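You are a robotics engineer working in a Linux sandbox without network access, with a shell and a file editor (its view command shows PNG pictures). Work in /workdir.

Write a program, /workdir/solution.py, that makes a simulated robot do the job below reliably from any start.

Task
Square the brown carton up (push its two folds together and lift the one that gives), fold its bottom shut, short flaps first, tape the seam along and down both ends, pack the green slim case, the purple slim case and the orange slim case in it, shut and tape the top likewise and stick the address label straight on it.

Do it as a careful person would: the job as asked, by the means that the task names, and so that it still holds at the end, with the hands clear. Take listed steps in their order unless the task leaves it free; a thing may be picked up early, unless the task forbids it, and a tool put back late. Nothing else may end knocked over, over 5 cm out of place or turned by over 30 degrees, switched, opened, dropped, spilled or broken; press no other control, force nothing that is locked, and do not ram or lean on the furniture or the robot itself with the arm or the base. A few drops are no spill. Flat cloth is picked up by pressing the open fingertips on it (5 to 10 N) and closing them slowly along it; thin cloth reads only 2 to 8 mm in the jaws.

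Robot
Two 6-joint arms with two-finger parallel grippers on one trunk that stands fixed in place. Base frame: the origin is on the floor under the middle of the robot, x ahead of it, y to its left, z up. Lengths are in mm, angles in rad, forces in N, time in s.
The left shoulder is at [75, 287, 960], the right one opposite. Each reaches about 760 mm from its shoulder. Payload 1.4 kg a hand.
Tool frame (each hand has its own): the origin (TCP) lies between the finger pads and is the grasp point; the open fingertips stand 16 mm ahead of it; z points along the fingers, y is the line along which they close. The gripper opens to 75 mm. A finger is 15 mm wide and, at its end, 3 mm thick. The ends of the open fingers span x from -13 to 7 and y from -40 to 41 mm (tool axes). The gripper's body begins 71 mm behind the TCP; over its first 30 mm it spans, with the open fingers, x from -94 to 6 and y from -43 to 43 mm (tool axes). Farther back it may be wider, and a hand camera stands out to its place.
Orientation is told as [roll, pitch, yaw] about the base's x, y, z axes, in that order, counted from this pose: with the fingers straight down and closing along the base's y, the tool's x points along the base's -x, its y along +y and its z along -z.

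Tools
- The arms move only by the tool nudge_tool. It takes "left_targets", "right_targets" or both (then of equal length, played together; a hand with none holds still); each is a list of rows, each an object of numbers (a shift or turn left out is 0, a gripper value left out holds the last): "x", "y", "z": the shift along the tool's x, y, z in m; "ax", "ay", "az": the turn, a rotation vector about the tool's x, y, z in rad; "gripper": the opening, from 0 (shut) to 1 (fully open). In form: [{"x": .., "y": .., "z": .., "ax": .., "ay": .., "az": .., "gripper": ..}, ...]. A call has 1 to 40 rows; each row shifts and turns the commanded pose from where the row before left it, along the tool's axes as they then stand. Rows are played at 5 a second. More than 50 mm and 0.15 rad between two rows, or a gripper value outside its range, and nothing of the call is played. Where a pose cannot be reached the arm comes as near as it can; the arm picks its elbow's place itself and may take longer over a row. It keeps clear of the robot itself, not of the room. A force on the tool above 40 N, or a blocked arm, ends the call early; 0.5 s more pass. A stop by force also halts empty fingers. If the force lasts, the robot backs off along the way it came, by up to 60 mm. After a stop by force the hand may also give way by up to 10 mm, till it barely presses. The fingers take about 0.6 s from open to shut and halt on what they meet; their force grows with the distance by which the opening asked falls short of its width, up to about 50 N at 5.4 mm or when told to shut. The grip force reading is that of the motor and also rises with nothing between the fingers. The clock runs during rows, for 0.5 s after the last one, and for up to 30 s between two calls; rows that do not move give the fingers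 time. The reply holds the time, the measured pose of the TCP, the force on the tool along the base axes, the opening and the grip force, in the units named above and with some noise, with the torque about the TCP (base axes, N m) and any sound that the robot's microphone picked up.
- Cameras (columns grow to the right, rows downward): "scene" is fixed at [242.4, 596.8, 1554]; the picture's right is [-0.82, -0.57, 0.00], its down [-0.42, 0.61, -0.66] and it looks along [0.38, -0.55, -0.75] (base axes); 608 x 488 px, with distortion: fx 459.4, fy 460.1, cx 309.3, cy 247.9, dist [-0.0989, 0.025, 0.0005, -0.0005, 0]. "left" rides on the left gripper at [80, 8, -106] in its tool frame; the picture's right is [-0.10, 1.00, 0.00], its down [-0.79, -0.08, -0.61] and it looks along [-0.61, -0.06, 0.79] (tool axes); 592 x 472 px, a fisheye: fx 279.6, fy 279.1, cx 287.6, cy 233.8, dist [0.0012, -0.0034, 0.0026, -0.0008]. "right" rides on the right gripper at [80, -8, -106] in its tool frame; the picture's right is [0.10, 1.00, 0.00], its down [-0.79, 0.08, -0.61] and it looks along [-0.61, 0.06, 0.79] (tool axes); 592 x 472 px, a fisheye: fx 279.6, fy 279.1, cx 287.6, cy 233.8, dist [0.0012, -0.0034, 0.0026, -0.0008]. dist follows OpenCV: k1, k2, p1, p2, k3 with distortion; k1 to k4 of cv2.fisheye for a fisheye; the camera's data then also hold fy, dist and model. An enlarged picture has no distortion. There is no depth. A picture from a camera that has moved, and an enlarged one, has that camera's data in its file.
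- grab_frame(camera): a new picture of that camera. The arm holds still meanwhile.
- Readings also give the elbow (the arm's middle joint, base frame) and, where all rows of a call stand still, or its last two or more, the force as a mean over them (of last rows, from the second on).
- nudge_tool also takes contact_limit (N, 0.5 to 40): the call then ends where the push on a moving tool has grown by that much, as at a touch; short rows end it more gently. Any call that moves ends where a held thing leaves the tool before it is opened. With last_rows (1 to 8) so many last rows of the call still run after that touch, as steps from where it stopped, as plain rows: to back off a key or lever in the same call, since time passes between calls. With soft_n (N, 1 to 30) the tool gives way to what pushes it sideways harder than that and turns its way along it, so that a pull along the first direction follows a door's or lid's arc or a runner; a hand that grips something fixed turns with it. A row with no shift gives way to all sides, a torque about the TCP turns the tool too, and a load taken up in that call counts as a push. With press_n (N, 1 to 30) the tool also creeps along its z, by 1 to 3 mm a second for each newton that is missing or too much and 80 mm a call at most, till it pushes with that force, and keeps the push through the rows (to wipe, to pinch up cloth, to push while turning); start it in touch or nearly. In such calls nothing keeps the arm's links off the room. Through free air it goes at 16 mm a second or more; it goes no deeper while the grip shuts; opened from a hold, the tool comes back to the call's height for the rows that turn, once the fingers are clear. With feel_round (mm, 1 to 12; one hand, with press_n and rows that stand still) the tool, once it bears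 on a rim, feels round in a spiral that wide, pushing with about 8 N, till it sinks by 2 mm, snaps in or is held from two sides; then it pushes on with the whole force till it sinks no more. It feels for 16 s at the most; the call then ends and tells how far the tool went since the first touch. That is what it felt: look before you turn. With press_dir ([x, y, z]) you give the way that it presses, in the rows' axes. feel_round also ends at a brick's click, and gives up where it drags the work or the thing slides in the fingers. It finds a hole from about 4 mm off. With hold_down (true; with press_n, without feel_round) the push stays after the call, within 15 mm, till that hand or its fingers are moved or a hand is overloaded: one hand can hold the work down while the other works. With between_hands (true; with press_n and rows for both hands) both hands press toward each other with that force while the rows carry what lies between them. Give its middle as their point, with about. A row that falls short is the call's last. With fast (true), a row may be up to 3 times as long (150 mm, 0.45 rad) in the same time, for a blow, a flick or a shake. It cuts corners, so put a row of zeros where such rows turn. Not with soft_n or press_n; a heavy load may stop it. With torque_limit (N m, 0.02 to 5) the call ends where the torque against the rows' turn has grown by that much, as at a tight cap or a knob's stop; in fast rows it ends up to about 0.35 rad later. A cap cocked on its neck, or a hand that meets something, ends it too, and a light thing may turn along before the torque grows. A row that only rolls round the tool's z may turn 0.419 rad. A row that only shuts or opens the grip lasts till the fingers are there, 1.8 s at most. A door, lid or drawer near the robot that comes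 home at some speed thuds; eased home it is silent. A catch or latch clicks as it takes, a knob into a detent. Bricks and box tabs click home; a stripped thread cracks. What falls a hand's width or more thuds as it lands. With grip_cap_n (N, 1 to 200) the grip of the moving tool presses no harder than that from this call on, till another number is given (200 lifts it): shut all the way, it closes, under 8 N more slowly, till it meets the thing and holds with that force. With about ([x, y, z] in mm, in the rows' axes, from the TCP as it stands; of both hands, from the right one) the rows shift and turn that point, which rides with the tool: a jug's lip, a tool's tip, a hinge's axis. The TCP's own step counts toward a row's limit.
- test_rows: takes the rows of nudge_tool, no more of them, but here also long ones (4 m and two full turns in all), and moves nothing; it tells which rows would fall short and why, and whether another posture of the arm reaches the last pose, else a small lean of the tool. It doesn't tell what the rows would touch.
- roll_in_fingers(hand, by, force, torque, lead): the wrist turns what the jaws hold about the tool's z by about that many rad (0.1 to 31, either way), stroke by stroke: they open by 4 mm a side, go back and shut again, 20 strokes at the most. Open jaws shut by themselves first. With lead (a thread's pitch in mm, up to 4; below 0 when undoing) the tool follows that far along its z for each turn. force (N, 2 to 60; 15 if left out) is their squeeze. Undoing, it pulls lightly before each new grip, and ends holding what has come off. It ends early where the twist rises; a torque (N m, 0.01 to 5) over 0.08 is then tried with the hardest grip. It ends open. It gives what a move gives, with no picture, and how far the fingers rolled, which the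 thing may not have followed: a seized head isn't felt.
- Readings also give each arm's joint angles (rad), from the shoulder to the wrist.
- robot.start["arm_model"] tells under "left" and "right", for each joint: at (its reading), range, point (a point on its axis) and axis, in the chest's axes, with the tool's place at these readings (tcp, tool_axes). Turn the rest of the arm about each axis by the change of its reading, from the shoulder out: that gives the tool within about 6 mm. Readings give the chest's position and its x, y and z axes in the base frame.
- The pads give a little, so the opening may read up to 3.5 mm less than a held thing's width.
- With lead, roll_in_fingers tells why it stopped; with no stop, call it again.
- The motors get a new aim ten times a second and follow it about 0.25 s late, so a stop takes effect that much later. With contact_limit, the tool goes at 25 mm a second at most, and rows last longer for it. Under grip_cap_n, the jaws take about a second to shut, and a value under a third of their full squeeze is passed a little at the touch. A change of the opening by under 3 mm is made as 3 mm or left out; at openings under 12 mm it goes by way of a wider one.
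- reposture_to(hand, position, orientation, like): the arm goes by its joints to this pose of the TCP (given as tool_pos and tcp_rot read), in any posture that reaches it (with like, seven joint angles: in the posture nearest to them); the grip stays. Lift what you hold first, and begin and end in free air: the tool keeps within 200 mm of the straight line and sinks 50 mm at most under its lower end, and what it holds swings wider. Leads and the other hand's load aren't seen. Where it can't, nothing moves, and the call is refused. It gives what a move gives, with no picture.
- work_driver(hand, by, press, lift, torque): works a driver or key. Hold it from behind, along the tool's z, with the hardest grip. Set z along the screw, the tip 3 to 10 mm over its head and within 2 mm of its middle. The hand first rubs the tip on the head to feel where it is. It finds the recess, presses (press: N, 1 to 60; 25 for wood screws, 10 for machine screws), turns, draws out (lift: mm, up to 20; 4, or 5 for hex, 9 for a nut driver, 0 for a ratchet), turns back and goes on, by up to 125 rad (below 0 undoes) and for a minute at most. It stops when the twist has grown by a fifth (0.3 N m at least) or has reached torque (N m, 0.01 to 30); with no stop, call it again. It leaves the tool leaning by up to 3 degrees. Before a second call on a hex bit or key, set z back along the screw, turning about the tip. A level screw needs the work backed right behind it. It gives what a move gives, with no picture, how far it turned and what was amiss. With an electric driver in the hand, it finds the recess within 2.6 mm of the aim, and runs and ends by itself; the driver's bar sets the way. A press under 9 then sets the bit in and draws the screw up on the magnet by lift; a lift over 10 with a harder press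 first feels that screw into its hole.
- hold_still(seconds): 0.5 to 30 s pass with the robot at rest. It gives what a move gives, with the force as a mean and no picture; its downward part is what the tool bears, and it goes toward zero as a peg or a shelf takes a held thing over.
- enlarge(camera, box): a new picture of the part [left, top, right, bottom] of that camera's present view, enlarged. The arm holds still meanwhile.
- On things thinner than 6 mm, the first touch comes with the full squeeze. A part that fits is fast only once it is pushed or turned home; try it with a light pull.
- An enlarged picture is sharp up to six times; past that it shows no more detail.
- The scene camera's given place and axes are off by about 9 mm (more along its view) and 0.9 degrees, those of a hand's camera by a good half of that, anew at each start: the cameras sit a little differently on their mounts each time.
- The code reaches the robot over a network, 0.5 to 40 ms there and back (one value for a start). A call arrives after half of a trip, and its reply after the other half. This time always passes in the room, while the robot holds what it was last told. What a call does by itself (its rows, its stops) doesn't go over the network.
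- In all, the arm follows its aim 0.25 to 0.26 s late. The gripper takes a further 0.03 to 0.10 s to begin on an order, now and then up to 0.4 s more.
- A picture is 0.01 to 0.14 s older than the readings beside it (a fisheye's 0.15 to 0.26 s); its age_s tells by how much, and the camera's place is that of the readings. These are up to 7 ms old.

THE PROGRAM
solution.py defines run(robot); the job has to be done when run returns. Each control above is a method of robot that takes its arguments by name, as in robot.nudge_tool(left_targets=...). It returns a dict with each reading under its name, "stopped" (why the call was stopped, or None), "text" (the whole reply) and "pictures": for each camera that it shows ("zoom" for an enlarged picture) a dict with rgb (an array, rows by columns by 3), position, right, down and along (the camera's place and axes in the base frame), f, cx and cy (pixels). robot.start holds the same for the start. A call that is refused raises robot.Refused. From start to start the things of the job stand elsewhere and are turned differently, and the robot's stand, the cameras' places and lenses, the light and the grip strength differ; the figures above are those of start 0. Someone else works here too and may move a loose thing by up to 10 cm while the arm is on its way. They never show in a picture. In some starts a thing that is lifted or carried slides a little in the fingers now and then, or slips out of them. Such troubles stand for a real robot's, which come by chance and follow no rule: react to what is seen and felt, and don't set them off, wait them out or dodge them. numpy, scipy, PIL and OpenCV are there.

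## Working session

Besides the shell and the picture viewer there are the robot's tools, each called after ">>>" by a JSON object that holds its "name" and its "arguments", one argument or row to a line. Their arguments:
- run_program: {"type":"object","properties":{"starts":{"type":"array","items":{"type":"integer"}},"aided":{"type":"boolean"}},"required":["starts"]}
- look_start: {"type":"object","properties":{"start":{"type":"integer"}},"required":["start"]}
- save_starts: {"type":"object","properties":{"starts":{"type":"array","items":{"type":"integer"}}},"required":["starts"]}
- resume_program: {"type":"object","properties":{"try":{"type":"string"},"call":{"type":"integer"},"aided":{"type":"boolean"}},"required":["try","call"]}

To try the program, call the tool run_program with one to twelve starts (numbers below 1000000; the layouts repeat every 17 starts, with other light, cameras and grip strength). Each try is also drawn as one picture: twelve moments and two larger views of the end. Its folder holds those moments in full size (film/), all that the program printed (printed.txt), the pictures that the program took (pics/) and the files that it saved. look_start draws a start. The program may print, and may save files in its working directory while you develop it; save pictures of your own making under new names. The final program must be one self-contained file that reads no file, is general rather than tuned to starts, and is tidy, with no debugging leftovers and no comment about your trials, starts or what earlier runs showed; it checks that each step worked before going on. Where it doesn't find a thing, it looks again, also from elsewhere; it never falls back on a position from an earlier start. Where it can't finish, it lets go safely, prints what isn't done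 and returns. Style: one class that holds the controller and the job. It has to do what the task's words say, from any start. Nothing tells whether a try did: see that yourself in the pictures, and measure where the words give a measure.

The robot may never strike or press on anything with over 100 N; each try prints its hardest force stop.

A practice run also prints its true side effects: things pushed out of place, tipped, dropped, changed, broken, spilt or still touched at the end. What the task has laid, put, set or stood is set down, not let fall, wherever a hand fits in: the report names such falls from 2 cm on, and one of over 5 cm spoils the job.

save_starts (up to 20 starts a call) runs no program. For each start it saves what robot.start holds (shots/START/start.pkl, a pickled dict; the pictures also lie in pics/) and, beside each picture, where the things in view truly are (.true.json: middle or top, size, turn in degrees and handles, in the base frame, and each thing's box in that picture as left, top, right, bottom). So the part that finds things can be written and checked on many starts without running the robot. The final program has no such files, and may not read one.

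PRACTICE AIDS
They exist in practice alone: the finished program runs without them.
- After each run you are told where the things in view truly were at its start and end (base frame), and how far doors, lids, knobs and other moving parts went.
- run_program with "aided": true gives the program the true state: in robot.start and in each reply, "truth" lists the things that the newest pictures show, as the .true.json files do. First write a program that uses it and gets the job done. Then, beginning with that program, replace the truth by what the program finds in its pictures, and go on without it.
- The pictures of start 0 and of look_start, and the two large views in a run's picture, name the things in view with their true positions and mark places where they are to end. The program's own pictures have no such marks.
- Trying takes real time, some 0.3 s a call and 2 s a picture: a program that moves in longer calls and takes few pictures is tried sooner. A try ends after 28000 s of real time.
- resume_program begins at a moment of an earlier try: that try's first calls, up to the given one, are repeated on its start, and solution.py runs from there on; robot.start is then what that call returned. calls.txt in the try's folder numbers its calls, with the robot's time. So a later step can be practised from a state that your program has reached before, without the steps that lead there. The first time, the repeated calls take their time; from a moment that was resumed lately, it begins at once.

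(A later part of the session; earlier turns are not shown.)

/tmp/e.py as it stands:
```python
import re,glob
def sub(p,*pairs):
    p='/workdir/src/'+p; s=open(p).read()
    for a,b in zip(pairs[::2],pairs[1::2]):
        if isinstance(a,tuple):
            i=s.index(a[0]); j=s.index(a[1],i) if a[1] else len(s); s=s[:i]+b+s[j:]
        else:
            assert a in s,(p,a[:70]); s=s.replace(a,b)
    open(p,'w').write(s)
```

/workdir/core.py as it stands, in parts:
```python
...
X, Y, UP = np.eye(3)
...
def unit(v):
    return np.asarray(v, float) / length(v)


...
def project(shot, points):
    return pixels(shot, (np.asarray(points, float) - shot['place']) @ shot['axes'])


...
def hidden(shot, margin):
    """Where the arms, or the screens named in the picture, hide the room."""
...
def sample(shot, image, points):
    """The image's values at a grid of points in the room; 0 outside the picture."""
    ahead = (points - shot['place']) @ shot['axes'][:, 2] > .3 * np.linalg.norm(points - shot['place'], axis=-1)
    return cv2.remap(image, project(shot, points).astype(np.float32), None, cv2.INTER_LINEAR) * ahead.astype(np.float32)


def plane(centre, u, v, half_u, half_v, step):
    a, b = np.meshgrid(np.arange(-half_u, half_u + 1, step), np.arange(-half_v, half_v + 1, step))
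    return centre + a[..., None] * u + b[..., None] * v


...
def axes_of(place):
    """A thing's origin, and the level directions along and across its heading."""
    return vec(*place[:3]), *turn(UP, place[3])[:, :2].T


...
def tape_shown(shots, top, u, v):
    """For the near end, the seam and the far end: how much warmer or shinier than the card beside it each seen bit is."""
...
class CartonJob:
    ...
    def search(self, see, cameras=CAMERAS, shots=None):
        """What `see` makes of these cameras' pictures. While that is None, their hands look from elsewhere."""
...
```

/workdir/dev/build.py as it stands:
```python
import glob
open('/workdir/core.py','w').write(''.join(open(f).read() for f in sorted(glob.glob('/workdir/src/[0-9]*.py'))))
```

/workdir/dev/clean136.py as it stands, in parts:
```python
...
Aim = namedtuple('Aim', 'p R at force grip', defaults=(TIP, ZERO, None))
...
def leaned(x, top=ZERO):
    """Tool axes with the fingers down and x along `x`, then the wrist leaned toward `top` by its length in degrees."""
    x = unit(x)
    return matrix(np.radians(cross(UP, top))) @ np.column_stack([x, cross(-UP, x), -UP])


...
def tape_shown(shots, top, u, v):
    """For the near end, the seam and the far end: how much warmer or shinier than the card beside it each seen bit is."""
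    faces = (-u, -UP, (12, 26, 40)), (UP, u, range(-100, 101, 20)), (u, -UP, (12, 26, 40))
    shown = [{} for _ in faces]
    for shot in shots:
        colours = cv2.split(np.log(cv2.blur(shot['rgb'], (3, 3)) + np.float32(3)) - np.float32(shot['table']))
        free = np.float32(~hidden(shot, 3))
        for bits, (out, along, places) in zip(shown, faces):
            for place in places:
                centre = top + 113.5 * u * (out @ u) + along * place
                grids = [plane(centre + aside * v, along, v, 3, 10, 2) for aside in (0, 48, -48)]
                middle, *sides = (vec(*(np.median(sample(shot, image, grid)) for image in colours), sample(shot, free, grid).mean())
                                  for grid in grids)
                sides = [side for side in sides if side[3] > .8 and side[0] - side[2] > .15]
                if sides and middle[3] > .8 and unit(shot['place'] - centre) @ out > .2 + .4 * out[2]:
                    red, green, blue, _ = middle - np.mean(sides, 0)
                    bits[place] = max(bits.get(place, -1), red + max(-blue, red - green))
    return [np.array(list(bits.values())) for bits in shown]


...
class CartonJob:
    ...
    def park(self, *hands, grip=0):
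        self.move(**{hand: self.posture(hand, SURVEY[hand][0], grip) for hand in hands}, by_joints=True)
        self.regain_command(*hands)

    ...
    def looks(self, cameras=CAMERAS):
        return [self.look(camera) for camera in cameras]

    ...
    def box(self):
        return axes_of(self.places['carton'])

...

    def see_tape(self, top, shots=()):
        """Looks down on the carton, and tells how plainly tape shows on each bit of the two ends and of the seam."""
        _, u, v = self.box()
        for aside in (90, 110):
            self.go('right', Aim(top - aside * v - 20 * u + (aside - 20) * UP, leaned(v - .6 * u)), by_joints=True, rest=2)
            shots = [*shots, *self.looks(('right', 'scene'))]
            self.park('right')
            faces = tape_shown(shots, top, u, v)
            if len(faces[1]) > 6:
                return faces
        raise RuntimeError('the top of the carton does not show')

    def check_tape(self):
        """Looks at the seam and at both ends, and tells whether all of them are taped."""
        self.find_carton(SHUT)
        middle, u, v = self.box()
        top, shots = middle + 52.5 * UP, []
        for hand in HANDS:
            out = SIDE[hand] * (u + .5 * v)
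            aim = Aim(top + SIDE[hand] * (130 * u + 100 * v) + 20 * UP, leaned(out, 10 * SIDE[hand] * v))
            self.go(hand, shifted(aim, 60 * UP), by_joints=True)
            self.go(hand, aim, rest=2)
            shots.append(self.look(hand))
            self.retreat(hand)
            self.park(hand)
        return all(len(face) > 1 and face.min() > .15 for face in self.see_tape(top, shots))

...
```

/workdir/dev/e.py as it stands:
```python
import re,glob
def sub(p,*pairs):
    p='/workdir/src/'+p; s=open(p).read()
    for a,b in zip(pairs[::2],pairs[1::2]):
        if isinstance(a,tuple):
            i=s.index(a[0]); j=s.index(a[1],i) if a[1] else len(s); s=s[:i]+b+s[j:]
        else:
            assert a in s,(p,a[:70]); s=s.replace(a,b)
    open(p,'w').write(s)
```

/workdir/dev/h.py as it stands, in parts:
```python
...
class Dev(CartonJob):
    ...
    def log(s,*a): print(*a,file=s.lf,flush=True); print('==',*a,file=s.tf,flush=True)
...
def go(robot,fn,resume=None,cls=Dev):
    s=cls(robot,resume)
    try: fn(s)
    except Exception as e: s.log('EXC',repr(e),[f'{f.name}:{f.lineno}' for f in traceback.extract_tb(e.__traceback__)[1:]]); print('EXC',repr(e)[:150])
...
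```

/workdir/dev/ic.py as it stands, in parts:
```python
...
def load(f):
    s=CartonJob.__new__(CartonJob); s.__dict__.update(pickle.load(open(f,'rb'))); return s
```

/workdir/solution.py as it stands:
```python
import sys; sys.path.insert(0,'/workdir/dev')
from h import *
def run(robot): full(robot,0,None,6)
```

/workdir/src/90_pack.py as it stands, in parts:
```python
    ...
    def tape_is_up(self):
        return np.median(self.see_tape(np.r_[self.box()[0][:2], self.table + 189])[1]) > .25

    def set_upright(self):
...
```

```bash
cd /workdir; grep -n "turn_over\|follow#" runs/137_start216/trace.txt | sed -n '/turn_over/,$p' | head -50 | cut -c1-200
```

```text
514:#423 t668 come_to:936<turn_over:1552<g:143<set_upright:1576 l p[290,187,925] e[-9,1,-14] r[1,2,0] F[-1,4,6] g0 m0.17
515:#423 t668 come_to:936<turn_over:1552<g:143<set_upright:1576 r p[412,-81,937] e[-1,-1,-2] r[-1,0,0] F[0,0,0] g0 m0.49
516:follow#426 standing_shape [376,61,875,24,0,90,90,88,88] q [0.95] l [0.01] TRUE [391,48,876,21] B l90 r90 f90 b90 sq89 T l0 r1 f1 b1
517:#427 t670 turn_over:1554<g:143<set_upright:1576 l p[319,143,838] e[-1,-2,-2] r[0,0,0] F[-2,3,3] g0 m0.33
518:#427 t670 turn_over:1554<g:143<set_upright:1576 r p[400,-34,845] e[-3,3,4] r[0,0,1] F[0,0,-1] g0 m0.54
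519:#428 t671 settle:753<turn_over:1555<g:143<set_upright:1576 l p[321,144,839] e[1,-1,-1] r[0,0,0] F[-1,2,2] g0 m0.33
520:#428 t671 settle:753<turn_over:1555<g:143<set_upright:1576 r p[403,-34,844] e[1,3,4] r[0,-1,0] F[0,-1,0] g0 m0.54
521:#429 t672 settle:753<turn_over:1555<g:143<set_upright:1576 r p[400,-37,839] e[-2,0,-2] r[0,0,0] F[0,0,0] g0 m0.54
522:#430 t673 settle:753<turn_over:1555<g:143<set_upright:1576 r p[403,-39,837] e[0,-2,-4] r[-1,0,0] F[0,0,1] g0 m0.54
523:#431 t674 settle:753<turn_over:1555<g:143<set_upright:1576 r p[403,-38,841] e[0,-1,0] r[0,0,0] F[0,1,0] g0 m0.54
524:#432 t676 turn_over:1556<g:143<set_upright:1576 l p[326,137,841] e[1,1,0] r[0,-1,0] F[3,-9,0] g0 m0.33
525:#432 t676 turn_over:1556<g:143<set_upright:1576 r p[396,-29,838] e[-3,-1,-3] r[0,1,0] F[-3,8,1] g0 m0.55
526:#433 t677 turn_over:1559<g:143<set_upright:1576 l p[332,137,872] e[8,1,4] r[0,-2,0] F[2,-8,0] g0 m0.42
527:#433 t677 turn_over:1559<g:143<set_upright:1576 r p[389,-33,856] e[-10,-5,-13] r[-1,3,0] F[-3,8,3] g0 m0.55
528:#434 t679 turn_over:1559<g:143<set_upright:1576 l p[332,137,901] e[8,1,3] r[0,-2,0] F[2,-8,1] g0 m0.42
529:#434 t679 turn_over:1559<g:143<set_upright:1576 r p[391,-32,887] e[-7,-4,-12] r[-2,2,0] F[-3,8,2] g0 m0.55
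530:#435 t681 turn_over:1559<g:143<set_upright:1576 l p[331,137,931] e[6,1,3] r[0,-2,0] F[3,-8,0] g0 m0.42
531:#435 t681 turn_over:1559<g:143<set_upright:1576 r p[394,-31,916] e[-5,-3,-13] r[-1,2,0] F[-3,7,3] g0 m0.55
532:#436 t684 turn_over:1561<g:143<set_upright:1576 l p[358,143,915] e[3,3,-4] r[2,-1,0] F[-1,-8,1] g0 m0.54
533:#436 t684 turn_over:1561<g:143<set_upright:1576 r p[347,-37,916] e[-8,3,-3] r[0,1,2] F[1,8,1] g0 m0.42
534:#437 t689 turn_over:1562<g:143<set_upright:1576 l p[408,143,822] e[7,3,0] r[1,-2,0] F[-1,-9,0] g0 m0.56
535:#437 t689 turn_over:1562<g:143<set_upright:1576 r p[394,-35,826] e[-7,5,3] r[1,1,1] F[2,9,-1] g0 m0.38
536:#438 t692 turn_over:1563<g:143<set_upright:1576 l p[382,198,946] e[-3,-2,-3] r[0,1,0] F[0,1,1] g0 m0.50
537:#438 t692 turn_over:1563<g:143<set_upright:1576 r p[387,-98,948] e[2,2,-1] r[0,0,0] F[-1,-2,1] g0 m0.57
538:#439 t696 park:793<turn_over:1564<g:143<set_upright:1576 l p[213,460,1019] e[0,-2,5] r[1,0,0] F[3,2,-3] g0 m0.45
539:#439 t696 park:793<turn_over:1564<g:143<set_upright:1576 r p[266,-255,1023] e[0,2,1] r[0,0,0] F[0,0,-1] g0 m0.35
540:-- turn_over None
541:follow#444 tube_shape None q [0.76, 0.77] l [0.07, 0.07] TRUE [389,44,792,-5] B l90 r90 f90 b90 sq89 T l0 r1 f1 b1
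542:follow#447 standing_shape [369,51,791,-5,90,0,0,-2,3] q [0.9] l [0.02] TRUE [389,44,792,-5] B l90 r90 f90 b90 sq89 T l0 r1 f1 b1
554:follow#463 tube_shape None q [0.77, 0.77] l [0.07, 0.07] TRUE [389,44,792,-5] B l90 r90 f90 b90 sq89 T l0 r1 f1 b1
555:follow#466 standing_shape [368,51,875,-6,0,90,90,87,88] q [0.89] l [0.02] TRUE [389,44,792,-5] B l90 r90 f90 b90 sq89 T l0 r1 f1 b1
559:follow#474 standing_shape [368,54,875,-6,0,90,90,87,89] q [0.88] l [0.02] TRUE [389,44,792,-5] B l90 r90 f90 b90 sq89 T l0 r1 f1 b1
560:#475 t734 come_to:936<turn_over:1552<g:143<set_upright:1576 l p[364,204,932] e[-3,4,-6] r[2,0,-1] F[0,0,2] g0 m0.45
561:#475 t734 come_to:936<turn_over:1552<g:143<set_upright:1576 r p[337,-90,935] e[0,-1,-4] r[0,1,0] F[-1,-1,2] g0 m0.44
562:follow#478 standing_shape [373,54,875,-3,0,90,90,94,94] q [0.95] l [0.01] TRUE [389,44,792,-5] B l90 r90 f90 b90 sq89 T l0 r1 f1 b1
563:#479 t736 turn_over:1554<g:143<set_upright:1576 l p[361,154,840] e[0,-1,-1] r[0,0,0] F[0,1,1] g0 m0.41
564:#479 t736 turn_over:1554<g:143<set_upright:1576 r p[352,-46,841] e[0,-1,0] r[0,0,0] F[1,2,-1] g0 m0.12
565:#480 t738 turn_over:1556<g:143<set_upright:1576 l p[361,144,837] e[0,-1,-3] r[1,0,0] F[-1,-7,2] g0 m0.41
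566:#480 t738 turn_over:1556<g:143<set_upright:1576 r p[352,-34,842] e[-1,1,1] r[0,0,0] F[1,9,-1] g0 m0.12
567:#481 t740 turn_over:1559<g:143<set_upright:1576 l p[357,145,863] e[-4,0,-6] r[1,0,0] F[-1,-7,3] g0 m0.47
568:#481 t740 turn_over:1559<g:143<set_upright:1576 r p[351,-34,868] e[-2,1,0] r[0,0,0] F[1,8,0] g0 m0.17
569:#482 t741 turn_over:1559<g:143<set_upright:1576 l p[358,145,893] e[-3,0,-6] r[1,1,0] F[-1,-7,3] g0 m0.55
570:#482 t741 turn_over:1559<g:143<set_upright:1576 r p[351,-34,898] e[-2,1,-1] r[0,0,0] F[1,9,0] g0 m0.32
571:#483 t743 turn_over:1559<g:143<set_upright:1576 l p[361,145,922] e[-1,0,-7] r[1,1,0] F[-1,-7,3] g0 m0.55
572:#483 t743 turn_over:1559<g:143<set_upright:1576 r p[349,-34,926] e[-4,1,-3] r[0,0,1] F[1,8,1] g0 m0.47
573:#484 t745 turn_over:1561<g:143<set_upright:1576 l p[361,140,914] e[6,0,-5] r[0,-1,0] F[-2,-7,2] g0 m0.54
574:#484 t745 turn_over:1561<g:143<set_upright:1576 r p[349,-38,915] e[-6,2,-4] r[0,1,1] F[0,7,1] g0 m0.42
575:#485 t750 turn_over:1562<g:143<set_upright:1576 l p[414,145,832] e[13,5,9] r[0,-3,1] F[-1,-12,-3] g0 m0.56
576:#485 t750 turn_over:1562<g:143<set_upright:1576 r p[399,-31,842] e[-2,9,19] r[4,-1,2] F[4,13,-6] g0 m0.38
577:#486 t753 turn_over:1563<g:143<set_upright:1576 l p[384,200,946] e[-1,0,-2] r[0,1,0] F[0,0,1] g0 m0.50
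```

```bash
cd /workdir; cat > dev/tv.py <<'E'
import sys,glob,pickle,re; sys.path.insert(0,'/workdir')
from core import *
import core; sys.modules['core_used']=core
def shots_of(run,where):
    T=open(f'/workdir/runs/{run}/trace.txt').read()
    F=[(int(n),eval(v),t) for n,v,t in re.findall(r'follow#(\d+) standing_shape (\[[^\]]*\]).*?(TRUE.*)',T)]
    for f in sorted(glob.glob(f'/workdir/runs/{run}/p*.pkl'),key=lambda f:int(re.findall(r'/p(\d+)_',f)[0])):
        n=int(re.findall(r'/p(\d+)_',f)[0]); k=[x for x in F if x[0]<=n]
        if not k or n-k[-1][0]>20: continue
        s=pickle.load(open(f,'rb'))
        if re.search(where,s['where']): yield n,s,k[-1][1],k[-1][2]
def over(s,top,u,v):
    im=s['rgb'].copy()
    for out,along,places in(-u,-UP,(12,26,40)),(UP,u,range(-100,101,20)),(u,-UP,(12,26,40)):
        for p in places:
            c=top+113.5*u*(out@u)+along*p
            if unit(s['place']-c)@out>.2+.4*out[2]:
                for a in(0,48,-48):
                    g=plane(c+a*v,along,v,3,10,2); q=project(s,np.array([g[0,0],g[0,-1],g[-1,-1],g[-1,0]]))
                    cv2.polylines(im,[q.astype(np.int32)],True,(0,255,255) if a else(0,255,0),1)
    return im
if __name__=='__main__':
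    o=[]
    for n,s,pl,t in shots_of('137_start134','^check_tape|^g.*check_tape'):
        if s['camera']=='right' and len(o)<3:
            m,u,v=axes_of(pl); print(n,pl,t,s['where']); o.append(over(s,m+52.5*UP,u,v))
    k=0
    for n,s,pl,t in shots_of('137_start216','tape_is_up'):
        if k<3 and (s['camera']=='right' or k==2):
            m,u,v=axes_of(pl); m[2]=928; o.append(cv2.resize(over(s,m,u,v),(592,472))); k+=1
    o=(o+o)[:6]; cv2.imwrite('/workdir/dev/a.png',np.vstack([np.hstack(o[:3]),np.hstack(o[3:])])[:,:,::-1])
E
python3 dev/tv.py
```

```text
393 [380, 88, 875, 26, 0, 90, 90, 83, 80] TRUE [380,92,876,28] B l90 r90 f90 b90 sq90 T l0 r1 f1 b2 check_tape:1522<g:143<seal:1545<g:143
427 [379, 88, 875, 27, 0, 90, 90, 82, 80] TRUE [380,92,876,28] B l90 r90 f90 b90 sq90 T l0 r1 f1 b2 check_tape:1522<g:143<seal:1531<g:143
```

View /workdir/dev/a.png

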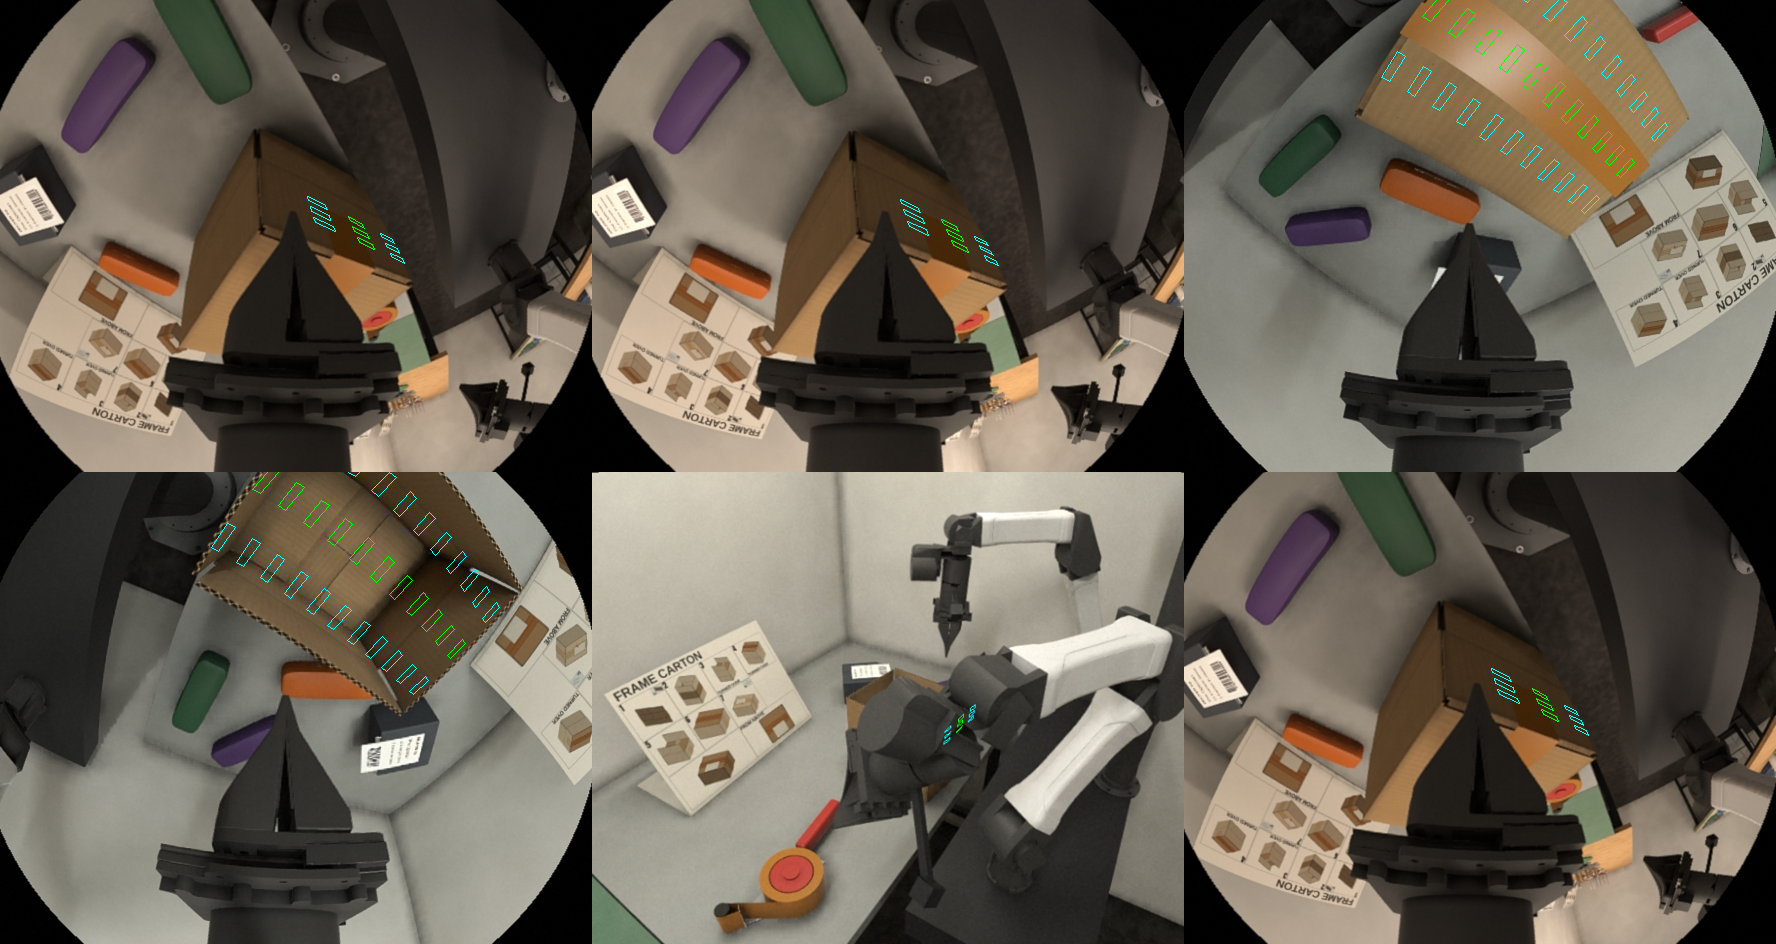

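```bash
cd /workdir; cat > dev/tw.py <<'E'
import sys; sys.path.insert(0,'/workdir/dev')
from tv import *
import os
from multiprocessing import Pool
def feats(shot,top,u,v):
    colours=cv2.split(np.log(cv2.blur(shot['rgb'],(3,3))+np.float32(3))-np.float32(shot['table'])); free=np.float32(~hidden(shot,3)); o=[]
    for place in range(-100,101,20):
        c=top+u*place; G=[plane(c+a*v,u,v,3,10,2) for a in(0,48,-48)]
        o.append([[*(np.median(sample(shot,im,g)) for im in colours),sample(shot,free,g).mean()] for g in G])
    return np.array(o)
def job(run):
    o=[]
    try:
        for n,s,pl,t in shots_of(run,'see_tape<tape_is_up|see_tape:\d+<tape_is_up'):
            if s['camera']!='right' or '?' in t: continue
            tr=eval(t.split()[1]); m,u,v=axes_of(pl); m[2]=pl[2]+(52.5 if pl[4]<45 else 136.7)
            o.append((run,n,tr[2]>840,feats(s,m,u,v),np.median(tape_shown([s],m,u,v)[1]),s['table']))
    except Exception as e: print(run,repr(e))
    return o
if __name__=='__main__':
    runs=[r for r in sorted(os.listdir('runs')) if r[:3]>='110' and os.path.exists(f'runs/{r}/trace.txt') and 'tape_is_up' in open(f'runs/{r}/trace.txt').read()]
    print(len(runs))
    with Pool(4) as p: D=sum(p.map(job,runs),[])
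    pickle.dump(D,open('dev/tw.pk','wb'))
E
time python3 dev/tw.py; python3 - <<'E'
import pickle,numpy as np
D=pickle.load(open('/workdir/dev/tw.pk','rb'))
for up in True,False:
    R=[]
    for run,n,u,F,med,tab in D:
        if u!=up: continue
        ok=(F[:,:,3]>.8); red=F[:,:,0]; sides=red[:,1:][ok[:,1:]]
        R.append((med,np.median(sides),sides.std(),np.percentile(sides,85)-np.percentile(sides,15),np.median(abs(red[:,1]-red[:,2])[ok[:,1]&ok[:,2]]),red[:,0][ok[:,0]].min()))
    R=np.array(R); print(up,len(R)); print(np.nanpercentile(R,[0,5,50,95,100],axis=0).round(2))
E
```

```text
37
True 67
[[ 0.3  -0.12  0.02  0.03  0.03 -3.73]
 [ 0.33 -0.02  0.03  0.04  0.03 -0.63]
 [ 0.44  0.17  0.09  0.13  0.05  0.11]
 [ 0.59  0.25  0.21  0.22  0.11  0.33]
 [ 0.6   0.36  0.32  0.6   0.12  0.49]]
False 88
[[ 0.01 -0.88  0.07  0.11  0.04 -3.83]
 [ 0.06 -0.83  0.11  0.12  0.06 -3.25]
 [ 0.17 -0.64  0.25  0.42  0.26 -1.09]
 [ 0.28 -0.49  0.33  0.73  0.43 -0.76]
 [ 0.29 -0.44  0.66  0.86  0.48 -0.62]]/workdir/dev/tw.py:14: SyntaxWarning: invalid escape sequence '\d'
  for n,s,pl,t in shots_of(run,'see_tape<tape_is_up|see_tape:\d+<tape_is_up'):
numpy/_core/fromnumeric.py:3860: RuntimeWarning: Mean of empty slice.
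  return _methods._mean(a, axis=axis, dtype=dtype,
numpy/_core/_methods.py:144: RuntimeWarning: invalid value encountered in scalar divide
  ret = ret.dtype.type(ret / rcount)
numpy/_core/fromnumeric.py:3860: RuntimeWarning: Mean of empty slice.
  return _methods._mean(a, axis=axis, dtype=dtype,
numpy/_core/_methods.py:144: RuntimeWarning: invalid value encountered in scalar divide
  ret = ret.dtype.type(ret / rcount)
numpy/_core/fromnumeric.py:3860: RuntimeWarning: Mean of empty slice.
  return _methods._mean(a, axis=axis, dtype=dtype,
numpy/_core/_methods.py:144: RuntimeWarning: invalid value encountered in scalar divide
  ret = ret.dtype.type(ret / rcount)

real	0m11.873s
user	0m11.088s
sys	0m4.265s
```

```bash
cd /workdir/dev; python3 - <<'E'
from e import *
sub('8_tape.py','''    def see_tape(self, top, shots=()):
        """Looks down on the carton, and tells how plainly tape shows on each bit of the two ends and of the seam."""
        _, u, v = self.box()
        for aside in (90, 110):
            self.go('right', Aim(top - aside * v - 20 * u + (aside - 20) * UP, leaned(v - .6 * u)), by_joints=True, rest=2)
            shots = [*shots, *self.looks(('right', 'scene'))]
            self.park('right')
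            faces = tape_shown(shots, top, u, v)
            if len(faces[1]) > 6:
                return faces
        raise RuntimeError('the top of the carton does not show')
''','''    def look_down(self, top, shots=()):
        """These pictures and more, the last one from the right hand, till the seam of the carton's top shows in them."""
        _, u, v = self.box()
        for aside in (90, 110):
            self.go('right', Aim(top - aside * v - 20 * u + (aside - 20) * UP, leaned(v - .6 * u)), by_joints=True, rest=2)
            shots = [*shots, *self.looks(('scene', 'right'))]
            self.park('right')
            if len(tape_shown(shots, top, u, v)[1]) > 6:
                return shots
        raise RuntimeError('the top of the carton does not show')
''','''        return all(len(face) > 1 and face.min() > .15 for face in self.see_tape(top, shots))''',
'''        return all(len(face) > 1 and face.min() > .15 for face in tape_shown(self.look_down(top, shots), top, u, v))''')
sub('90_pack.py','''        return np.median(self.see_tape(np.r_[self.box()[0][:2], self.table + 189])[1]) > .25
''','''        """Whether the carton's top shows tape and is lit, as its inside is not."""
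        top, u, v = self.box()
        top[2] = self.table + 189
        shots = self.look_down(top)
        red = np.log(shots[-1]['rgb'][..., 0] + np.float32(3)) - np.float32(shots[-1]['table'][0])
        light = np.median(sample(shots[-1], red, plane(top, u, v, 80, 50, 4)))
        return light + np.median(tape_shown(shots, top, u, v)[1]) > 0
''')
sub('2_shapes.py','''    """For the near end, the seam and the far end: how much warmer or shinier than the card beside it each seen bit is."""
    faces = (-u, -UP, (12, 26, 40)), (UP, u, range(-100, 101, 20)), (u, -UP, (12, 26, 40))
''','''    """For the near end, the seam and the far end: how much warmer or shinier than the card beside it each seen bit is.

    The ends are seen aslant, so the tape is sought a little to either side on them.
    """
    down_the_end = [-depth * UP + aside * v for depth in (12, 26, 40) for aside in (0, 15, -15)]
    faces = (-u, -UP, down_the_end), (UP, u, [along * u for along in range(-100, 101, 20)]), (u, -UP, down_the_end)
''','''                centre = top + 113.5 * u * (out @ u) + along * place
''','''                centre, bit = top + 113.5 * u * (out @ u) + place, round(place @ along)
''','''bits[place] = max(bits.get(place, -1),''','''bits[bit] = max(bits.get(bit, -1),''')
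E
cd ..; grep -n "see_tape" src/*.py dev/h.py; sed -n '/def box/,/^$/p' src/7_close.py; python3 dev/build.py; cat > dev/tw.py <<'E'
import sys; sys.path.insert(0,'/workdir/dev')
from tv import *
import os,importlib.util
from multiprocessing import Pool
sp=importlib.util.spec_from_file_location('old','/workdir/dev/clean136.py'); old=importlib.util.module_from_spec(sp); sp.loader.exec_module(old)
def job(run):
    o=[];e=[]
    for n,s,pl,t in shots_of(run,'tape_is_up|^check_tape'):
        if s['camera']=='scene' or '?' in t: continue
        tr=eval(t.split()[1]); m,u,v=axes_of(pl)
        if 'tape_is_up' in s['where']:
            m[2]=pl[2]+(52.5 if pl[4]<45 else 136.7)
            red=np.log(s['rgb'][...,0]+np.float32(3))-np.float32(s['table'][0]); l=np.median(sample(s,red,plane(m,u,v,80,50,4)))
            o.append((tr[2]>840,l,np.median(tape_shown([s],m,u,v)[1])))
        else:
            m[2]+=52.5; k=2*(s['camera']=='left'); a,b=old.tape_shown([s],m,u,v)[k],tape_shown([s],m,u,v)[k]
            # the same test on bare card: further down the wall
            c=tape_shown([s],m-UP*(58 if pl[4]>45 else 62),u,v)[k]
            e.append((run,n,k,a.min(initial=9),b.min(initial=9),len(b),c.min(initial=9)))
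    return o,e
runs=[r for r in sorted(os.listdir('runs')) if r[:3]>='110' and os.path.exists(f'runs/{r}/trace.txt') and 'tape_is_up' in open(f'runs/{r}/trace.txt').read()]
with Pool(4) as p: D=p.map(job,runs)
O=np.array(sum((d[0] for d in D),[])); E=sum((d[1] for d in D),[])
for up in 1,0:
    X=O[O[:,0]==up]; print(up,len(X),'light',np.nanpercentile(X[:,1],[0,5,50,95,100]).round(2),'sum',np.nanpercentile(X[:,1]+X[:,2],[0,5,50,95,100]).round(2))
A=np.array([e[2:] for e in E]); print(len(A)); 
for k in 0,2:
    X=A[A[:,0]==k]; print('end',k,'old',np.percentile(X[:,1],[0,5,20,50]).round(2),'new',np.percentile(X[:,2],[0,5,20,50]).round(2),'bare',np.percentile(X[X[:,4]<9,4],[5,50,80,95,100]).round(2))
for e in E:
    if min(e[3:5])<.22: print(e[:3],np.round(e[3:],2))
E
python3 dev/tw.py 2>&1 | grep -v Warn
```

```text
    def box(self):
        return axes_of(self.places['carton'])

  return _methods._mean(a, axis=axis, dtype=dtype,
  ret = ret.dtype.type(ret / rcount)
  return _methods._mean(a, axis=axis, dtype=dtype,
  ret = ret.dtype.type(ret / rcount)
  return _methods._mean(a, axis=axis, dtype=dtype,
  ret = ret.dtype.type(ret / rcount)
1 106 light [-0.13 -0.05  0.16  0.3   0.45] sum [0.35 0.4  0.68 0.84 0.89]
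0 135 light [-0.94 -0.83 -0.52 -0.24 -0.13] sum [-0.78 -0.72 -0.37 -0.08  0.01]
166
end 0 old [0.07 0.23 0.27 0.79] new [0.15 0.24 0.27 0.84] bare [0.01 0.18 0.29 0.88 0.93]
end 2 old [0.01 0.21 0.23 0.25] new [0.01 0.22 0.23 0.26] bare [0.   0.18 0.23 0.25 0.25]
('113_start41', 881, 2) [0.21 0.22 3.   0.21]
('119_start51', 425, 2) [0.03 0.03 3.   0.01]
('119_start51', 557, 0) [0.12 0.15 3.   0.13]
('119_start52', 982, 2) [0.22 0.22 3.   0.22]
('119_start52', 1138, 2) [0.21 0.22 3.   0.2 ]
('119_start58', 802, 2) [0.21 0.23 3.   0.2 ]
('119_start58', 955, 2) [0.22 0.23 3.   0.22]
('119_start58', 1167, 2) [0.22 0.23 3.   0.22]
('119_start66', 932, 2) [0.01 0.01 3.   0.24]
('122_start68', 370, 0) [0.2  0.21 3.   0.09]
('122_start73', 366, 2) [0.13 0.13 3.   0.01]
('122_start80', 867, 2) [0.21 0.21 3.   0.24]
('137_start134', 393, 0) [0.07 0.23 3.   0.17]
('137_start134', 427, 0) [0.14 0.29 3.   0.17]
```

```bash
cd /workdir/dev; python3 - <<'E'
from e import *
sub('90_pack.py','''top, u, v)[1]) > 0
''','''top, u, v)[1]) > .18
''')
E
cd ..; grep -n -B6 -A3 "forearm leant" runs/137_start216/trace.txt | cut -c1-170 | head -60; for r in 134 219; do cat runs/137_start$r/log.txt | cut -c1-150; grep "spot orange\|-- carry\|-- draw" runs/137_start$r/trace.txt | tail -32 | uniq | cut -c1-80; done
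```

```text
844-#800 t1148 settle:753<put_case:1709<g:143<pack:1780 r p[374,-7,814] e[-2,0,-5] r[0,1,0] F[0,0,2] g51 m0.10
845-#801 t1149 settle:753<put_case:1709<g:143<pack:1780 r p[375,-7,813] e[-1,-1,-6] r[0,0,0] F[0,0,2] g51 m0.10
846-#802 t1150 settle:753<put_case:1709<g:143<pack:1780 r p[375,-7,812] e[-1,-1,-6] r[0,0,0] F[0,0,2] g51 m0.10
847-#803 t1150 settle:753<put_case:1709<g:143<pack:1780 r p[374,-10,814] e[-2,-4,-5] r[-1,1,0] F[0,1,2] g51 m0.10
848-#804 t1151 settle:753<put_case:1709<g:143<pack:1780 r p[375,-9,822] e[-1,-3,3] r[0,0,0] F[0,0,-1] g51 m0.10
849-#805 t1154 put_case:1713<g:143<pack:1780 r p[378,-4,783] e[4,2,5] r[1,-1,0] F[-1,0,-2] g51 m0.20
850:==   #806>> the right forearm leant on something, up to 5 N
851-#806 t1155 put_case:1715<g:143<pack:1780 r p[389,2,777] e[14,8,17] r[3,-3,-1] F[-2,-1,-5] g51 m0.25
852:==   #807>> the right forearm leant on something, up to 5 N
853-#807 t1157 put_case:1721<g:143<pack:1780 r p[391,5,776] e[2,2,-1] r[1,0,0] F[0,0,0] g62 m0.28
854-#808 t1159 leave_carton:1734<put_case:1722<g:143 r p[376,3,842] e[-2,-1,-7] r[0,1,0] F[0,0,2] g62 m0.15
855-#809 t1162 leave_carton:1734<put_case:1722<g:143 r p[387,6,953] e[-2,2,-6] r[0,1,0] F[0,0,2] g0 m0.11
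--
861-#814 t1170 spread_cases:1751<pack:1771<g:143 r p[369,34,795] e[-4,1,1] r[0,0,0] F[1,0,0] g0 m0.33
862-#815 t1170 settle:753<spread_cases:1752<pack:1771<g:143 r p[372,32,792] e[-2,-1,-2] r[0,0,0] F[0,0,1] g0 m0.33
863-#816 t1171 settle:753<spread_cases:1752<pack:1771<g:143 r p[374,31,792] e[0,-2,-1] r[0,0,0] F[0,0,0] g0 m0.33
864-#817 t1172 settle:753<spread_cases:1752<pack:1771<g:143 r p[374,31,793] e[0,-2,-1] r[0,0,0] F[0,0,0] g0 m0.33
865-#818 t1173 settle:753<spread_cases:1752<pack:1771<g:143 r p[376,35,793] e[2,2,-1] r[0,0,0] F[0,0,0] g0 m0.33
866-#819 t1175 spread_cases:1753<pack:1771<g:143 r p[378,38,768] e[4,5,10] r[1,-1,0] F[0,0,-3] g0 m0.43
867:==   #820>> the right forearm leant on something, up to 7 N
868-#820 t1177 spread_cases:1755<pack:1771<g:143 r p[380,40,767] e[6,11,7] r[2,-2,0] F[-1,-1,-2] g56 m0.44
869-#821 t1179 spread_cases:1756<pack:1771<g:143 r p[380,40,767] e[6,10,7] r[2,-2,0] F[-1,-1,-2] g45 m0.44
870-#822 t1181 leave_carton:1734<spread_cases:1757<pack:1771 r p[375,39,843] e[-3,-1,-6] r[-1,1,0] F[0,0,2] g45 m0.21
CK 59 calibrate TRUE [429,157,747,-13] B l0 r-0 f0 b0 sq2 T l0 r-0 f0 b t95
CK 142 set_up TRUE [460,108,876,9] B l-0 r0 f-0 b-1 sq89 T l0 r1 f-0 b1 t269
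ERR #401 the tape has a gap ['seal:1545'] TRUE [380,92,876,28] B l90 r90 f90 b90 sq90 T l0 r1 f1 b2
CK 409 let_go TRUE [380,92,876,28] B l90 r90 f90 b90 sq90 T l0 r1 f1 b2 t667
CK 435 seal TRUE [380,92,876,28] B l90 r90 f90 b90 sq90 T l0 r1 f1 b2 t702
CK 478 set_upright TRUE [356,35,792,-6] B l90 r90 f90 b90 sq90 T l0 r1 f0 b1 t758
    case in fingers green case [ 1.2  0.4 -5. ] [0.76, 0.8, 0.68] [15,8,-6]
    case in fingers purple case [-2.2  0.4 -1.8] [0.76, 0.79, 0.73] [10,9,-7]
  #630>> the right forearm leant on something, up to 6 N
    case in fingers orange case [ 5.   0.5 -4. ] [0.8, 0.82, 0.77] [16,9,-7]
CK 838 pack TRUE [382,35,792,2] B l90 r90 f90 b90 sq90 T l-1 r-2 f-1 b-1 t1187
CK 862 job TRUE [382,35,792,2] B l90 r90 f90 b90 sq90 T l-1 r-2 f-1 b-1 t1221
spot orange case [640,40,736,-70] d[-1,-8,2] q0.74
-- carry None
-- draw_case None
spot orange case [638,41,738,-70] d[-3,-7,2] q0.81
-- carry None
spot orange case [639,41,738,-70] d[-2,-7,2] q0.76
spot orange case [646,39,738,-72] d[5,-9,0] q0.92
spot orange case [559,-17,733,-75] d[12,-2,-2] q0.91
spot orange case [556,-18,735,-74] d[9,-3,-1] q0.89
spot orange case [553,-24,738,-74] d[6,-9,0] q0.90
spot orange case [490,-103,740,-76] d[1,-4,-3] q0.81
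spot orange case [489,-103,740,-76] d[0,-4,-3] q0.81
spot orange case [495,-105,738,-75] d[6,-6,-2] q0.93
spot orange case [457,-139,744,-76] d[2,-7,-2] q0.74
spot orange case [454,-140,746,-76] d[-1,-8,-1] q0.75
spot orange case [462,-137,738,-77] d[7,-5,-2] q0.93
spot orange case [410,-166,745,-73] d[-2,-7,3] q0.74
-- draw_case None
-- carry None
spot orange case [422,-162,736,-76] d[10,-3,0] q0.98
spot orange case [418,-164,738,-76] d[6,-5,0] q0.96
CK 59 calibrate TRUE [429,157,747,-13] B l0 r-0 f0 b0 sq2 T l0 r-0 f0 b t93
CK 137 set_up TRUE [409,93,876,7] B l-0 r0 f-0 b-1 sq85 T l0 r1 f-0 b0 t260
CK 379 seal TRUE [382,88,876,28] B l90 r90 f90 b90 sq90 T l0 r1 f0 b2 t610
CK 421 set_upright TRUE [374,26,793,-3] B l90 r90 f90 b90 sq90 T l0 r1 f0 b1 t664
    case in fingers green case [ 0.  -0.2 -1.1] [0.85, 0.86, 0.83] [11,7,-7]
    case in fingers purple case [5.  4.  0.5] [0.85, 0.86, 0.84] [10,6,-3]
  #547>> the right forearm leant on something, up to 5 N
follow#704 standing_shape None q [0.73] l [0.01] TRUE [377,174,793,1] B l90 r90 f90 b90 sq90 T l-2 r-1 f-1 b-1
    case in fingers orange case [2.5 4.5 2. ] [0.88, 0.89, 0.87] [11,7,-2]
CK 768 pack TRUE [376,28,793,2] B l90 r90 f90 b90 sq90 T l-1 r-1 f-1 b-1 t1063
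CK 795 job TRUE [376,28,793,2] B l90 r90 f90 b90 sq90 T l-1 r-1 f-1 b-1 t1099
spot orange case [644,41,736,-69] d[3,-7,3] q0.75
-- carry None
-- draw_case None
spot orange case [644,42,736,-69] d[3,-6,3] q0.79
-- carry None
spot orange case [645,42,737,-70] d[4,-6,2] q0.81
spot orange case [644,39,739,-73] d[3,-9,-1] q0.86
spot orange case [553,-17,738,-72] d[3,-5,-1] q0.86
spot orange case [554,-17,737,-73] d[4,-5,-2] q0.86
spot orange case [557,-19,739,-72] d[7,-7,-1] q0.90
spot orange case [495,-110,737,-73] d[6,-6,-1] q0.92
spot orange case [495,-110,737,-74] d[6,-6,-2] q0.92
spot orange case [494,-109,739,-73] d[5,-5,-1] q0.90
spot orange case [454,-142,737,-74] d[4,-4,-2] q0.93
spot orange case [455,-142,736,-73] d[5,-4,-1] q0.93
spot orange case [456,-144,739,-72] d[6,-6,0] q0.91
spot orange case [415,-168,738,-74] d[4,-5,-2] q0.92
-- draw_case None
-- carry None
spot orange case [416,-167,736,-73] d[5,-4,-1] q0.97
spot orange case [418,-168,739,-73] d[7,-5,-1] q0.95
```

```bash
cd /workdir; python3 dev/build.py; cp core.py solution.py; cp core.py dev/clean138.py; rm -rf src138; cp -r src src138; python3 -m pyflakes solution.py 2>&1 | head; python3 -c "import ast;ast.parse(open('solution.py').read())"; grep -n "open(\|pickle\|/workdir\|truth" solution.py; wc solution.py; awk 'length>135' solution.py | wc -l
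```

```text
python3.13: No module named pyflakes
1111:    def lies_open(self, lower):
1161:        if 'carton' not in self.places or self.lies_open(0):
1581:        if not self.lies_open(90):
1586:        if self.lies_open(90):
  1981  13320 105332 solution.py
2
```

>>> {"name": "run_program", "arguments": {
  "starts": [137,138,139,140,141,142,143,144,145,146,147,148]
}}

```text
start 137: the program ran to its end; ended at 1341 s after 887 calls; force stops 0; side effects: none; picture: runs/138_start137/film.png
truly, at the start (base frame, mm): brown carton middle [450.0, 197.0, 742.0], turned -86.0 degrees; green slim case middle [240.0, -240.0, 759.0], turned -87.0 degrees; brown carton inside top [405.0, 193.0, 828.0], turned -86.0 degrees; purple slim case middle [324.0, -247.0, 759.0], turned -86.0 degrees; orange slim case middle [419.0, -191.0, 759.0], turned -74.0 degrees; address label middle [542.0, -197.0, 815.0], turned -119.0 degrees; brown carton back bottom flap middle [369.0, 20.0, 752.0], turned to 0.0 degrees (shut 90.0, open 0.0); brown carton front bottom flap middle [356.0, 190.0, 742.0], turned to 0.0 degrees (shut 90.0, open 0.0); brown carton left bottom flap middle [358.0, 215.0, 749.0], turned to 0.0 degrees (shut 90.0, open 0.0); brown carton back wall middle [462.0, 27.0, 752.0], turned to 178.0 degrees (shut 90.0, open 0.0); brown carton left wall middle [448.0, 222.0, 749.0], turned to 2.0 degrees (shut 90.0, open 0.0); label feeder middle [565.0, -210.0, 777.0], turned -119.0 degrees; brown carton back top flap middle [556.0, 34.0, 752.0], turned to 0.0 degrees (shut 90.0, open 0.0); brown carton front top flap middle [543.0, 204.0, 742.0], turned to 0.0 degrees (shut 90.0, open 0.0); brown carton left top flap middle [537.0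, 229.0, 749.0], turned to 0.0 degrees (shut 90.0, open 0.0)
truly, at the end (base frame, mm): brown carton middle [347.0, 191.0, 792.0], turned 27.0 degrees; address label middle [364.0, 151.0, 845.0], turned -63.0 degrees; brown carton front top flap middle [366.0, 153.0, 843.0], turned to 90.1 degrees (shut 90.0, open 0.0); brown carton left top flap middle [325.0, 83.0, 839.0], turned to 89.9 degrees (shut 90.0, open 0.0); label feeder middle [565.0, -210.0, 777.0], turned -119.0 degrees; brown carton left wall middle [287.0, 63.0, 792.0], turned to 89.7 degrees (shut 90.0, open 0.0); red tape gun middle [514.0, 442.0, 769.0], turned 20.0 degrees; brown carton back top flap middle [407.0, 75.0, 843.0], turned to 90.1 degrees (shut 90.0, open 0.0); brown carton back wall middle [426.0, 37.0, 792.0], turned to 90.3 degrees (shut 90.0, open 0.0); brown carton right top flap middle [448.0, 145.0, 839.0], turned to 89.9 degrees (shut 90.0, open 0.0); brown carton front bottom flap middle [366.0, 153.0, 742.0], turned to 90.0 degrees (shut 90.0, open 0.0)
truly, parts that move: brown carton back bottom flap turns from 90 (shut) to 0 (open) degrees: 0 at the start, -5.8 to 90.3 on the way, 90 at the end; brown carton front bottom flap turns from 90 (shut) to 0 (open) degrees: 0 at the start, -5.5 to 90.3 on the way, 90 at the end; brown carton left bottom flap turns from 90 (shut) to 0 (open) degrees: 0 at the start, -0.6 to 115.4 on the way, 89.7 at the end; brown carton back wall turns from 90 (shut) to 0 (open) degrees: 178 at the start, 45 to 178 on the way, 90.3 at the end; brown carton left wall turns from 90 (shut) to 0 (open) degrees: 2 at the start, 2 to 135 on the way, 89.7 at the end; brown carton back top flap turns from 90 (shut) to 0 (open) degrees: 0 at the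 start, -6.3 to 90.3 on the way, 90.1 at the end; brown carton front top flap turns from 90 (shut) to 0 (open) degrees: 0 at the start, -5.4 to 90.3 on the way, 90.1 at the end; brown carton left top flap turns from 90 (shut) to 0 (open) degrees: 0 at the start, -0.9 to 116.2 on the way, 89.9 at the end
The carton is packed, taped and labelled.

start 138: the program ran to its end; ended at 2020 s after 1282 calls; force stops 0; side effects: none; picture: runs/138_start138/film.png
truly, at the start (base frame, mm): brown carton middle [356.0, 221.0, 742.0], turned -66.0 degrees; green slim case middle [278.0, -229.0, 759.0], turned -87.0 degrees; brown carton inside top [316.0, 202.0, 828.0], turned -66.0 degrees; purple slim case middle [351.0, -175.0, 759.0], turned -90.0 degrees; orange slim case middle [428.0, -169.0, 759.0], turned 81.0 degrees; address label middle [542.0, -159.0, 815.0], turned -107.0 degrees; brown carton back bottom flap middle [340.0, 27.0, 752.0], turned to 0.0 degrees (shut 90.0, open 0.0); brown carton front bottom flap middle [271.0, 182.0, 742.0], turned to 0.0 degrees (shut 90.0, open 0.0); brown carton left bottom flap middle [264.0, 206.0, 749.0], turned to 0.0 degrees (shut 90.0, open 0.0); brown carton back wall middle [426.0, 66.0, 752.0], turned to 178.0 degrees (shut 90.0, open 0.0); label feeder middle [566.0, -167.0, 777.0], turned -107.0 degrees; brown carton left wall middle [346.0, 243.0, 749.0], turned to 2.0 degrees (shut 90.0, open 0.0); brown carton back top flap middle [512.0, 104.0, 752.0], turned to 0.0 degrees (shut 90.0, open 0.0); brown carton left top flap middle [428.0, 280.0, 749.0], turned to 0.0 degrees (shut 90.0, open 0.0); brown carton front top flap middle [442.0, 259.0, 742.0], turned to 0.0 degrees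 (shut 90.0, open 0.0)
truly, at the end (base frame, mm): brown carton middle [334.0, 209.0, 792.0], turned 30.0 degrees; address label middle [347.0, 179.0, 845.0], turned -60.0 degrees; red tape gun middle [423.0, 493.0, 769.0], turned -3.0 degrees; brown carton front top flap middle [355.0, 172.0, 843.0], turned to 90.0 degrees (shut 90.0, open 0.0); label feeder middle [566.0, -167.0, 777.0], turned -107.0 degrees; brown carton left top flap middle [319.0, 100.0, 839.0], turned to 89.7 degrees (shut 90.0, open 0.0); brown carton left wall middle [281.0, 78.0, 792.0], turned to 89.7 degrees (shut 90.0, open 0.0); brown carton back top flap middle [400.0, 97.0, 843.0], turned to 89.9 degrees (shut 90.0, open 0.0); brown carton back wall middle [422.0, 60.0, 792.0], turned to 90.3 degrees (shut 90.0, open 0.0); brown carton right top flap middle [437.0, 169.0, 839.0], turned to 89.7 degrees (shut 90.0, open 0.0); brown carton front bottom flap middle [355.0, 172.0, 742.0], turned to 90.0 degrees (shut 90.0, open 0.0)
truly, parts that move: brown carton back bottom flap turns from 90 (shut) to 0 (open) degrees: 0 at the start, -5.5 to 90.3 on the way, 90 at the end; brown carton front bottom flap turns from 90 (shut) to 0 (open) degrees: 0 at the start, -5.7 to 90.3 on the way, 90 at the end; brown carton left bottom flap turns from 90 (shut) to 0 (open) degrees: 0 at the start, -0.5 to 115.8 on the way, 89.7 at the end; brown carton back wall turns from 90 (shut) to 0 (open) degrees: 178 at the start, 45 to 178 on the way, 90.3 at the end; brown carton left wall turns from 90 (shut) to 0 (open) degrees: 2 at the start, 2 to 135 on the way, 89.7 at the end; brown carton back top flap turns from 90 (shut) to 0 (open) degrees: 0 at the start, -5.7 to 90.3 on the way, 89.9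 at the end; brown carton left top flap turns from 90 (shut) to 0 (open) degrees: 0 at the start, -1.7 to 119.2 on the way, 89.7 at the end; brown carton front top flap turns from 90 (shut) to 0 (open) degrees: 0 at the start, -6.5 to 90.3 on the way, 90 at the end
Trouble: the tape has a gap.
Trouble: the label does not lie straight on the carton.
Trouble: the label does not lie straight on the carton.
Trouble: the label does not lie straight on the carton.
Trouble: the label does not lie straight on the carton.
Trouble: the label does not lie straight on the carton.
Trouble: the label does not lie straight on the carton.
Not done: sticking the label on.

start 139: the program ran to its end; ended at 1409 s after 938 calls; force stops 0; side effects: none; picture: runs/138_start139/film.png
truly, at the start (base frame, mm): brown carton middle [466.0, 136.0, 742.0], turned -83.0 degrees; green slim case middle [365.0, -257.0, 759.0], turned -88.0 degrees; brown carton inside top [422.0, 130.0, 828.0], turned -83.0 degrees; purple slim case middle [467.0, -264.0, 759.0], turned -88.0 degrees; orange slim case middle [626.0, -216.0, 759.0], turned 99.0 degrees; address label middle [720.0, -280.0, 815.0], turned -88.0 degrees; brown carton front bottom flap middle [373.0, 124.0, 742.0], turned to 0.0 degrees (shut 90.0, open 0.0); brown carton back bottom flap middle [393.0, -44.0, 752.0], turned to 0.0 degrees (shut 90.0, open 0.0); brown carton left bottom flap middle [374.0, 150.0, 749.0], turned to 0.0 degrees (shut 90.0, open 0.0); brown carton left wall middle [463.0, 161.0, 749.0], turned to 2.0 degrees (shut 90.0, open 0.0); brown carton back wall middle [487.0, -33.0, 752.0], turned to 178.0 degrees (shut 90.0, open 0.0); brown carton left top flap middle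 [552.0, 172.0, 749.0], turned to 0.0 degrees (shut 90.0, open 0.0); brown carton front top flap middle [559.0, 147.0, 742.0], turned to 0.0 degrees (shut 90.0, open 0.0); brown carton back top flap middle [580.0, -22.0, 752.0], turned to 0.0 degrees (shut 90.0, open 0.0)
truly, at the end (base frame, mm): brown carton middle [371.0, 140.0, 792.0], turned 27.0 degrees; address label middle [386.0, 102.0, 845.0], turned -64.0 degrees; brown carton left top flap middle [349.0, 31.0, 839.0], turned to 89.9 degrees (shut 90.0, open 0.0); brown carton left wall middle [310.0, 12.0, 792.0], turned to 90.1 degrees (shut 90.0, open 0.0); brown carton back top flap middle [429.0, 23.0, 843.0], turned to 90.1 degrees (shut 90.0, open 0.0); brown carton back wall middle [449.0, -15.0, 792.0], turned to 89.9 degrees (shut 90.0, open 0.0); red tape gun middle [505.0, 386.0, 769.0], turned 14.0 degrees; brown carton front top flap middle [391.0, 101.0, 843.0], turned to 90.1 degrees (shut 90.0, open 0.0); brown carton right top flap middle [471.0, 93.0, 839.0], turned to 89.9 degrees (shut 90.0, open 0.0)
truly, parts that move: brown carton front bottom flap turns from 90 (shut) to 0 (open) degrees: 0 at the start, -6 to 90.3 on the way, 90 at the end; brown carton back bottom flap turns from 90 (shut) to 0 (open) degrees: 0 at the start, -5.8 to 90.3 on the way, 90 at the end; brown carton left bottom flap turns from 90 (shut) to 0 (open) degrees: 0 at the start, -0.8 to 112.1 on the way, 89.7 at the end; brown carton left wall turns from 90 (shut) to 0 (open) degrees: 2 at the start, 2 to 135 on the way, 90.1 at the end; brown carton back wall turns from 90 (shut) to 0 (open) degrees: 178 at the start, 45 to 178 on the way, 89.9 at the end; brown carton left top flap turns from 90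 (shut) to 0 (open) degrees: 0 at the start, -0.2 to 117.4 on the way, 89.9 at the end; brown carton front top flap turns from 90 (shut) to 0 (open) degrees: 0 at the start, -5.9 to 90.3 on the way, 90.1 at the end; brown carton back top flap turns from 90 (shut) to 0 (open) degrees: 0 at the start, -6 to 90.3 on the way, 90.1 at the end
Trouble: the hand missed the green case.
The carton is packed, taped and labelled.

start 140: the program ran to its end; ended at 1357 s after 899 calls; force stops 0; side effects: none; picture: runs/138_start140/film.png
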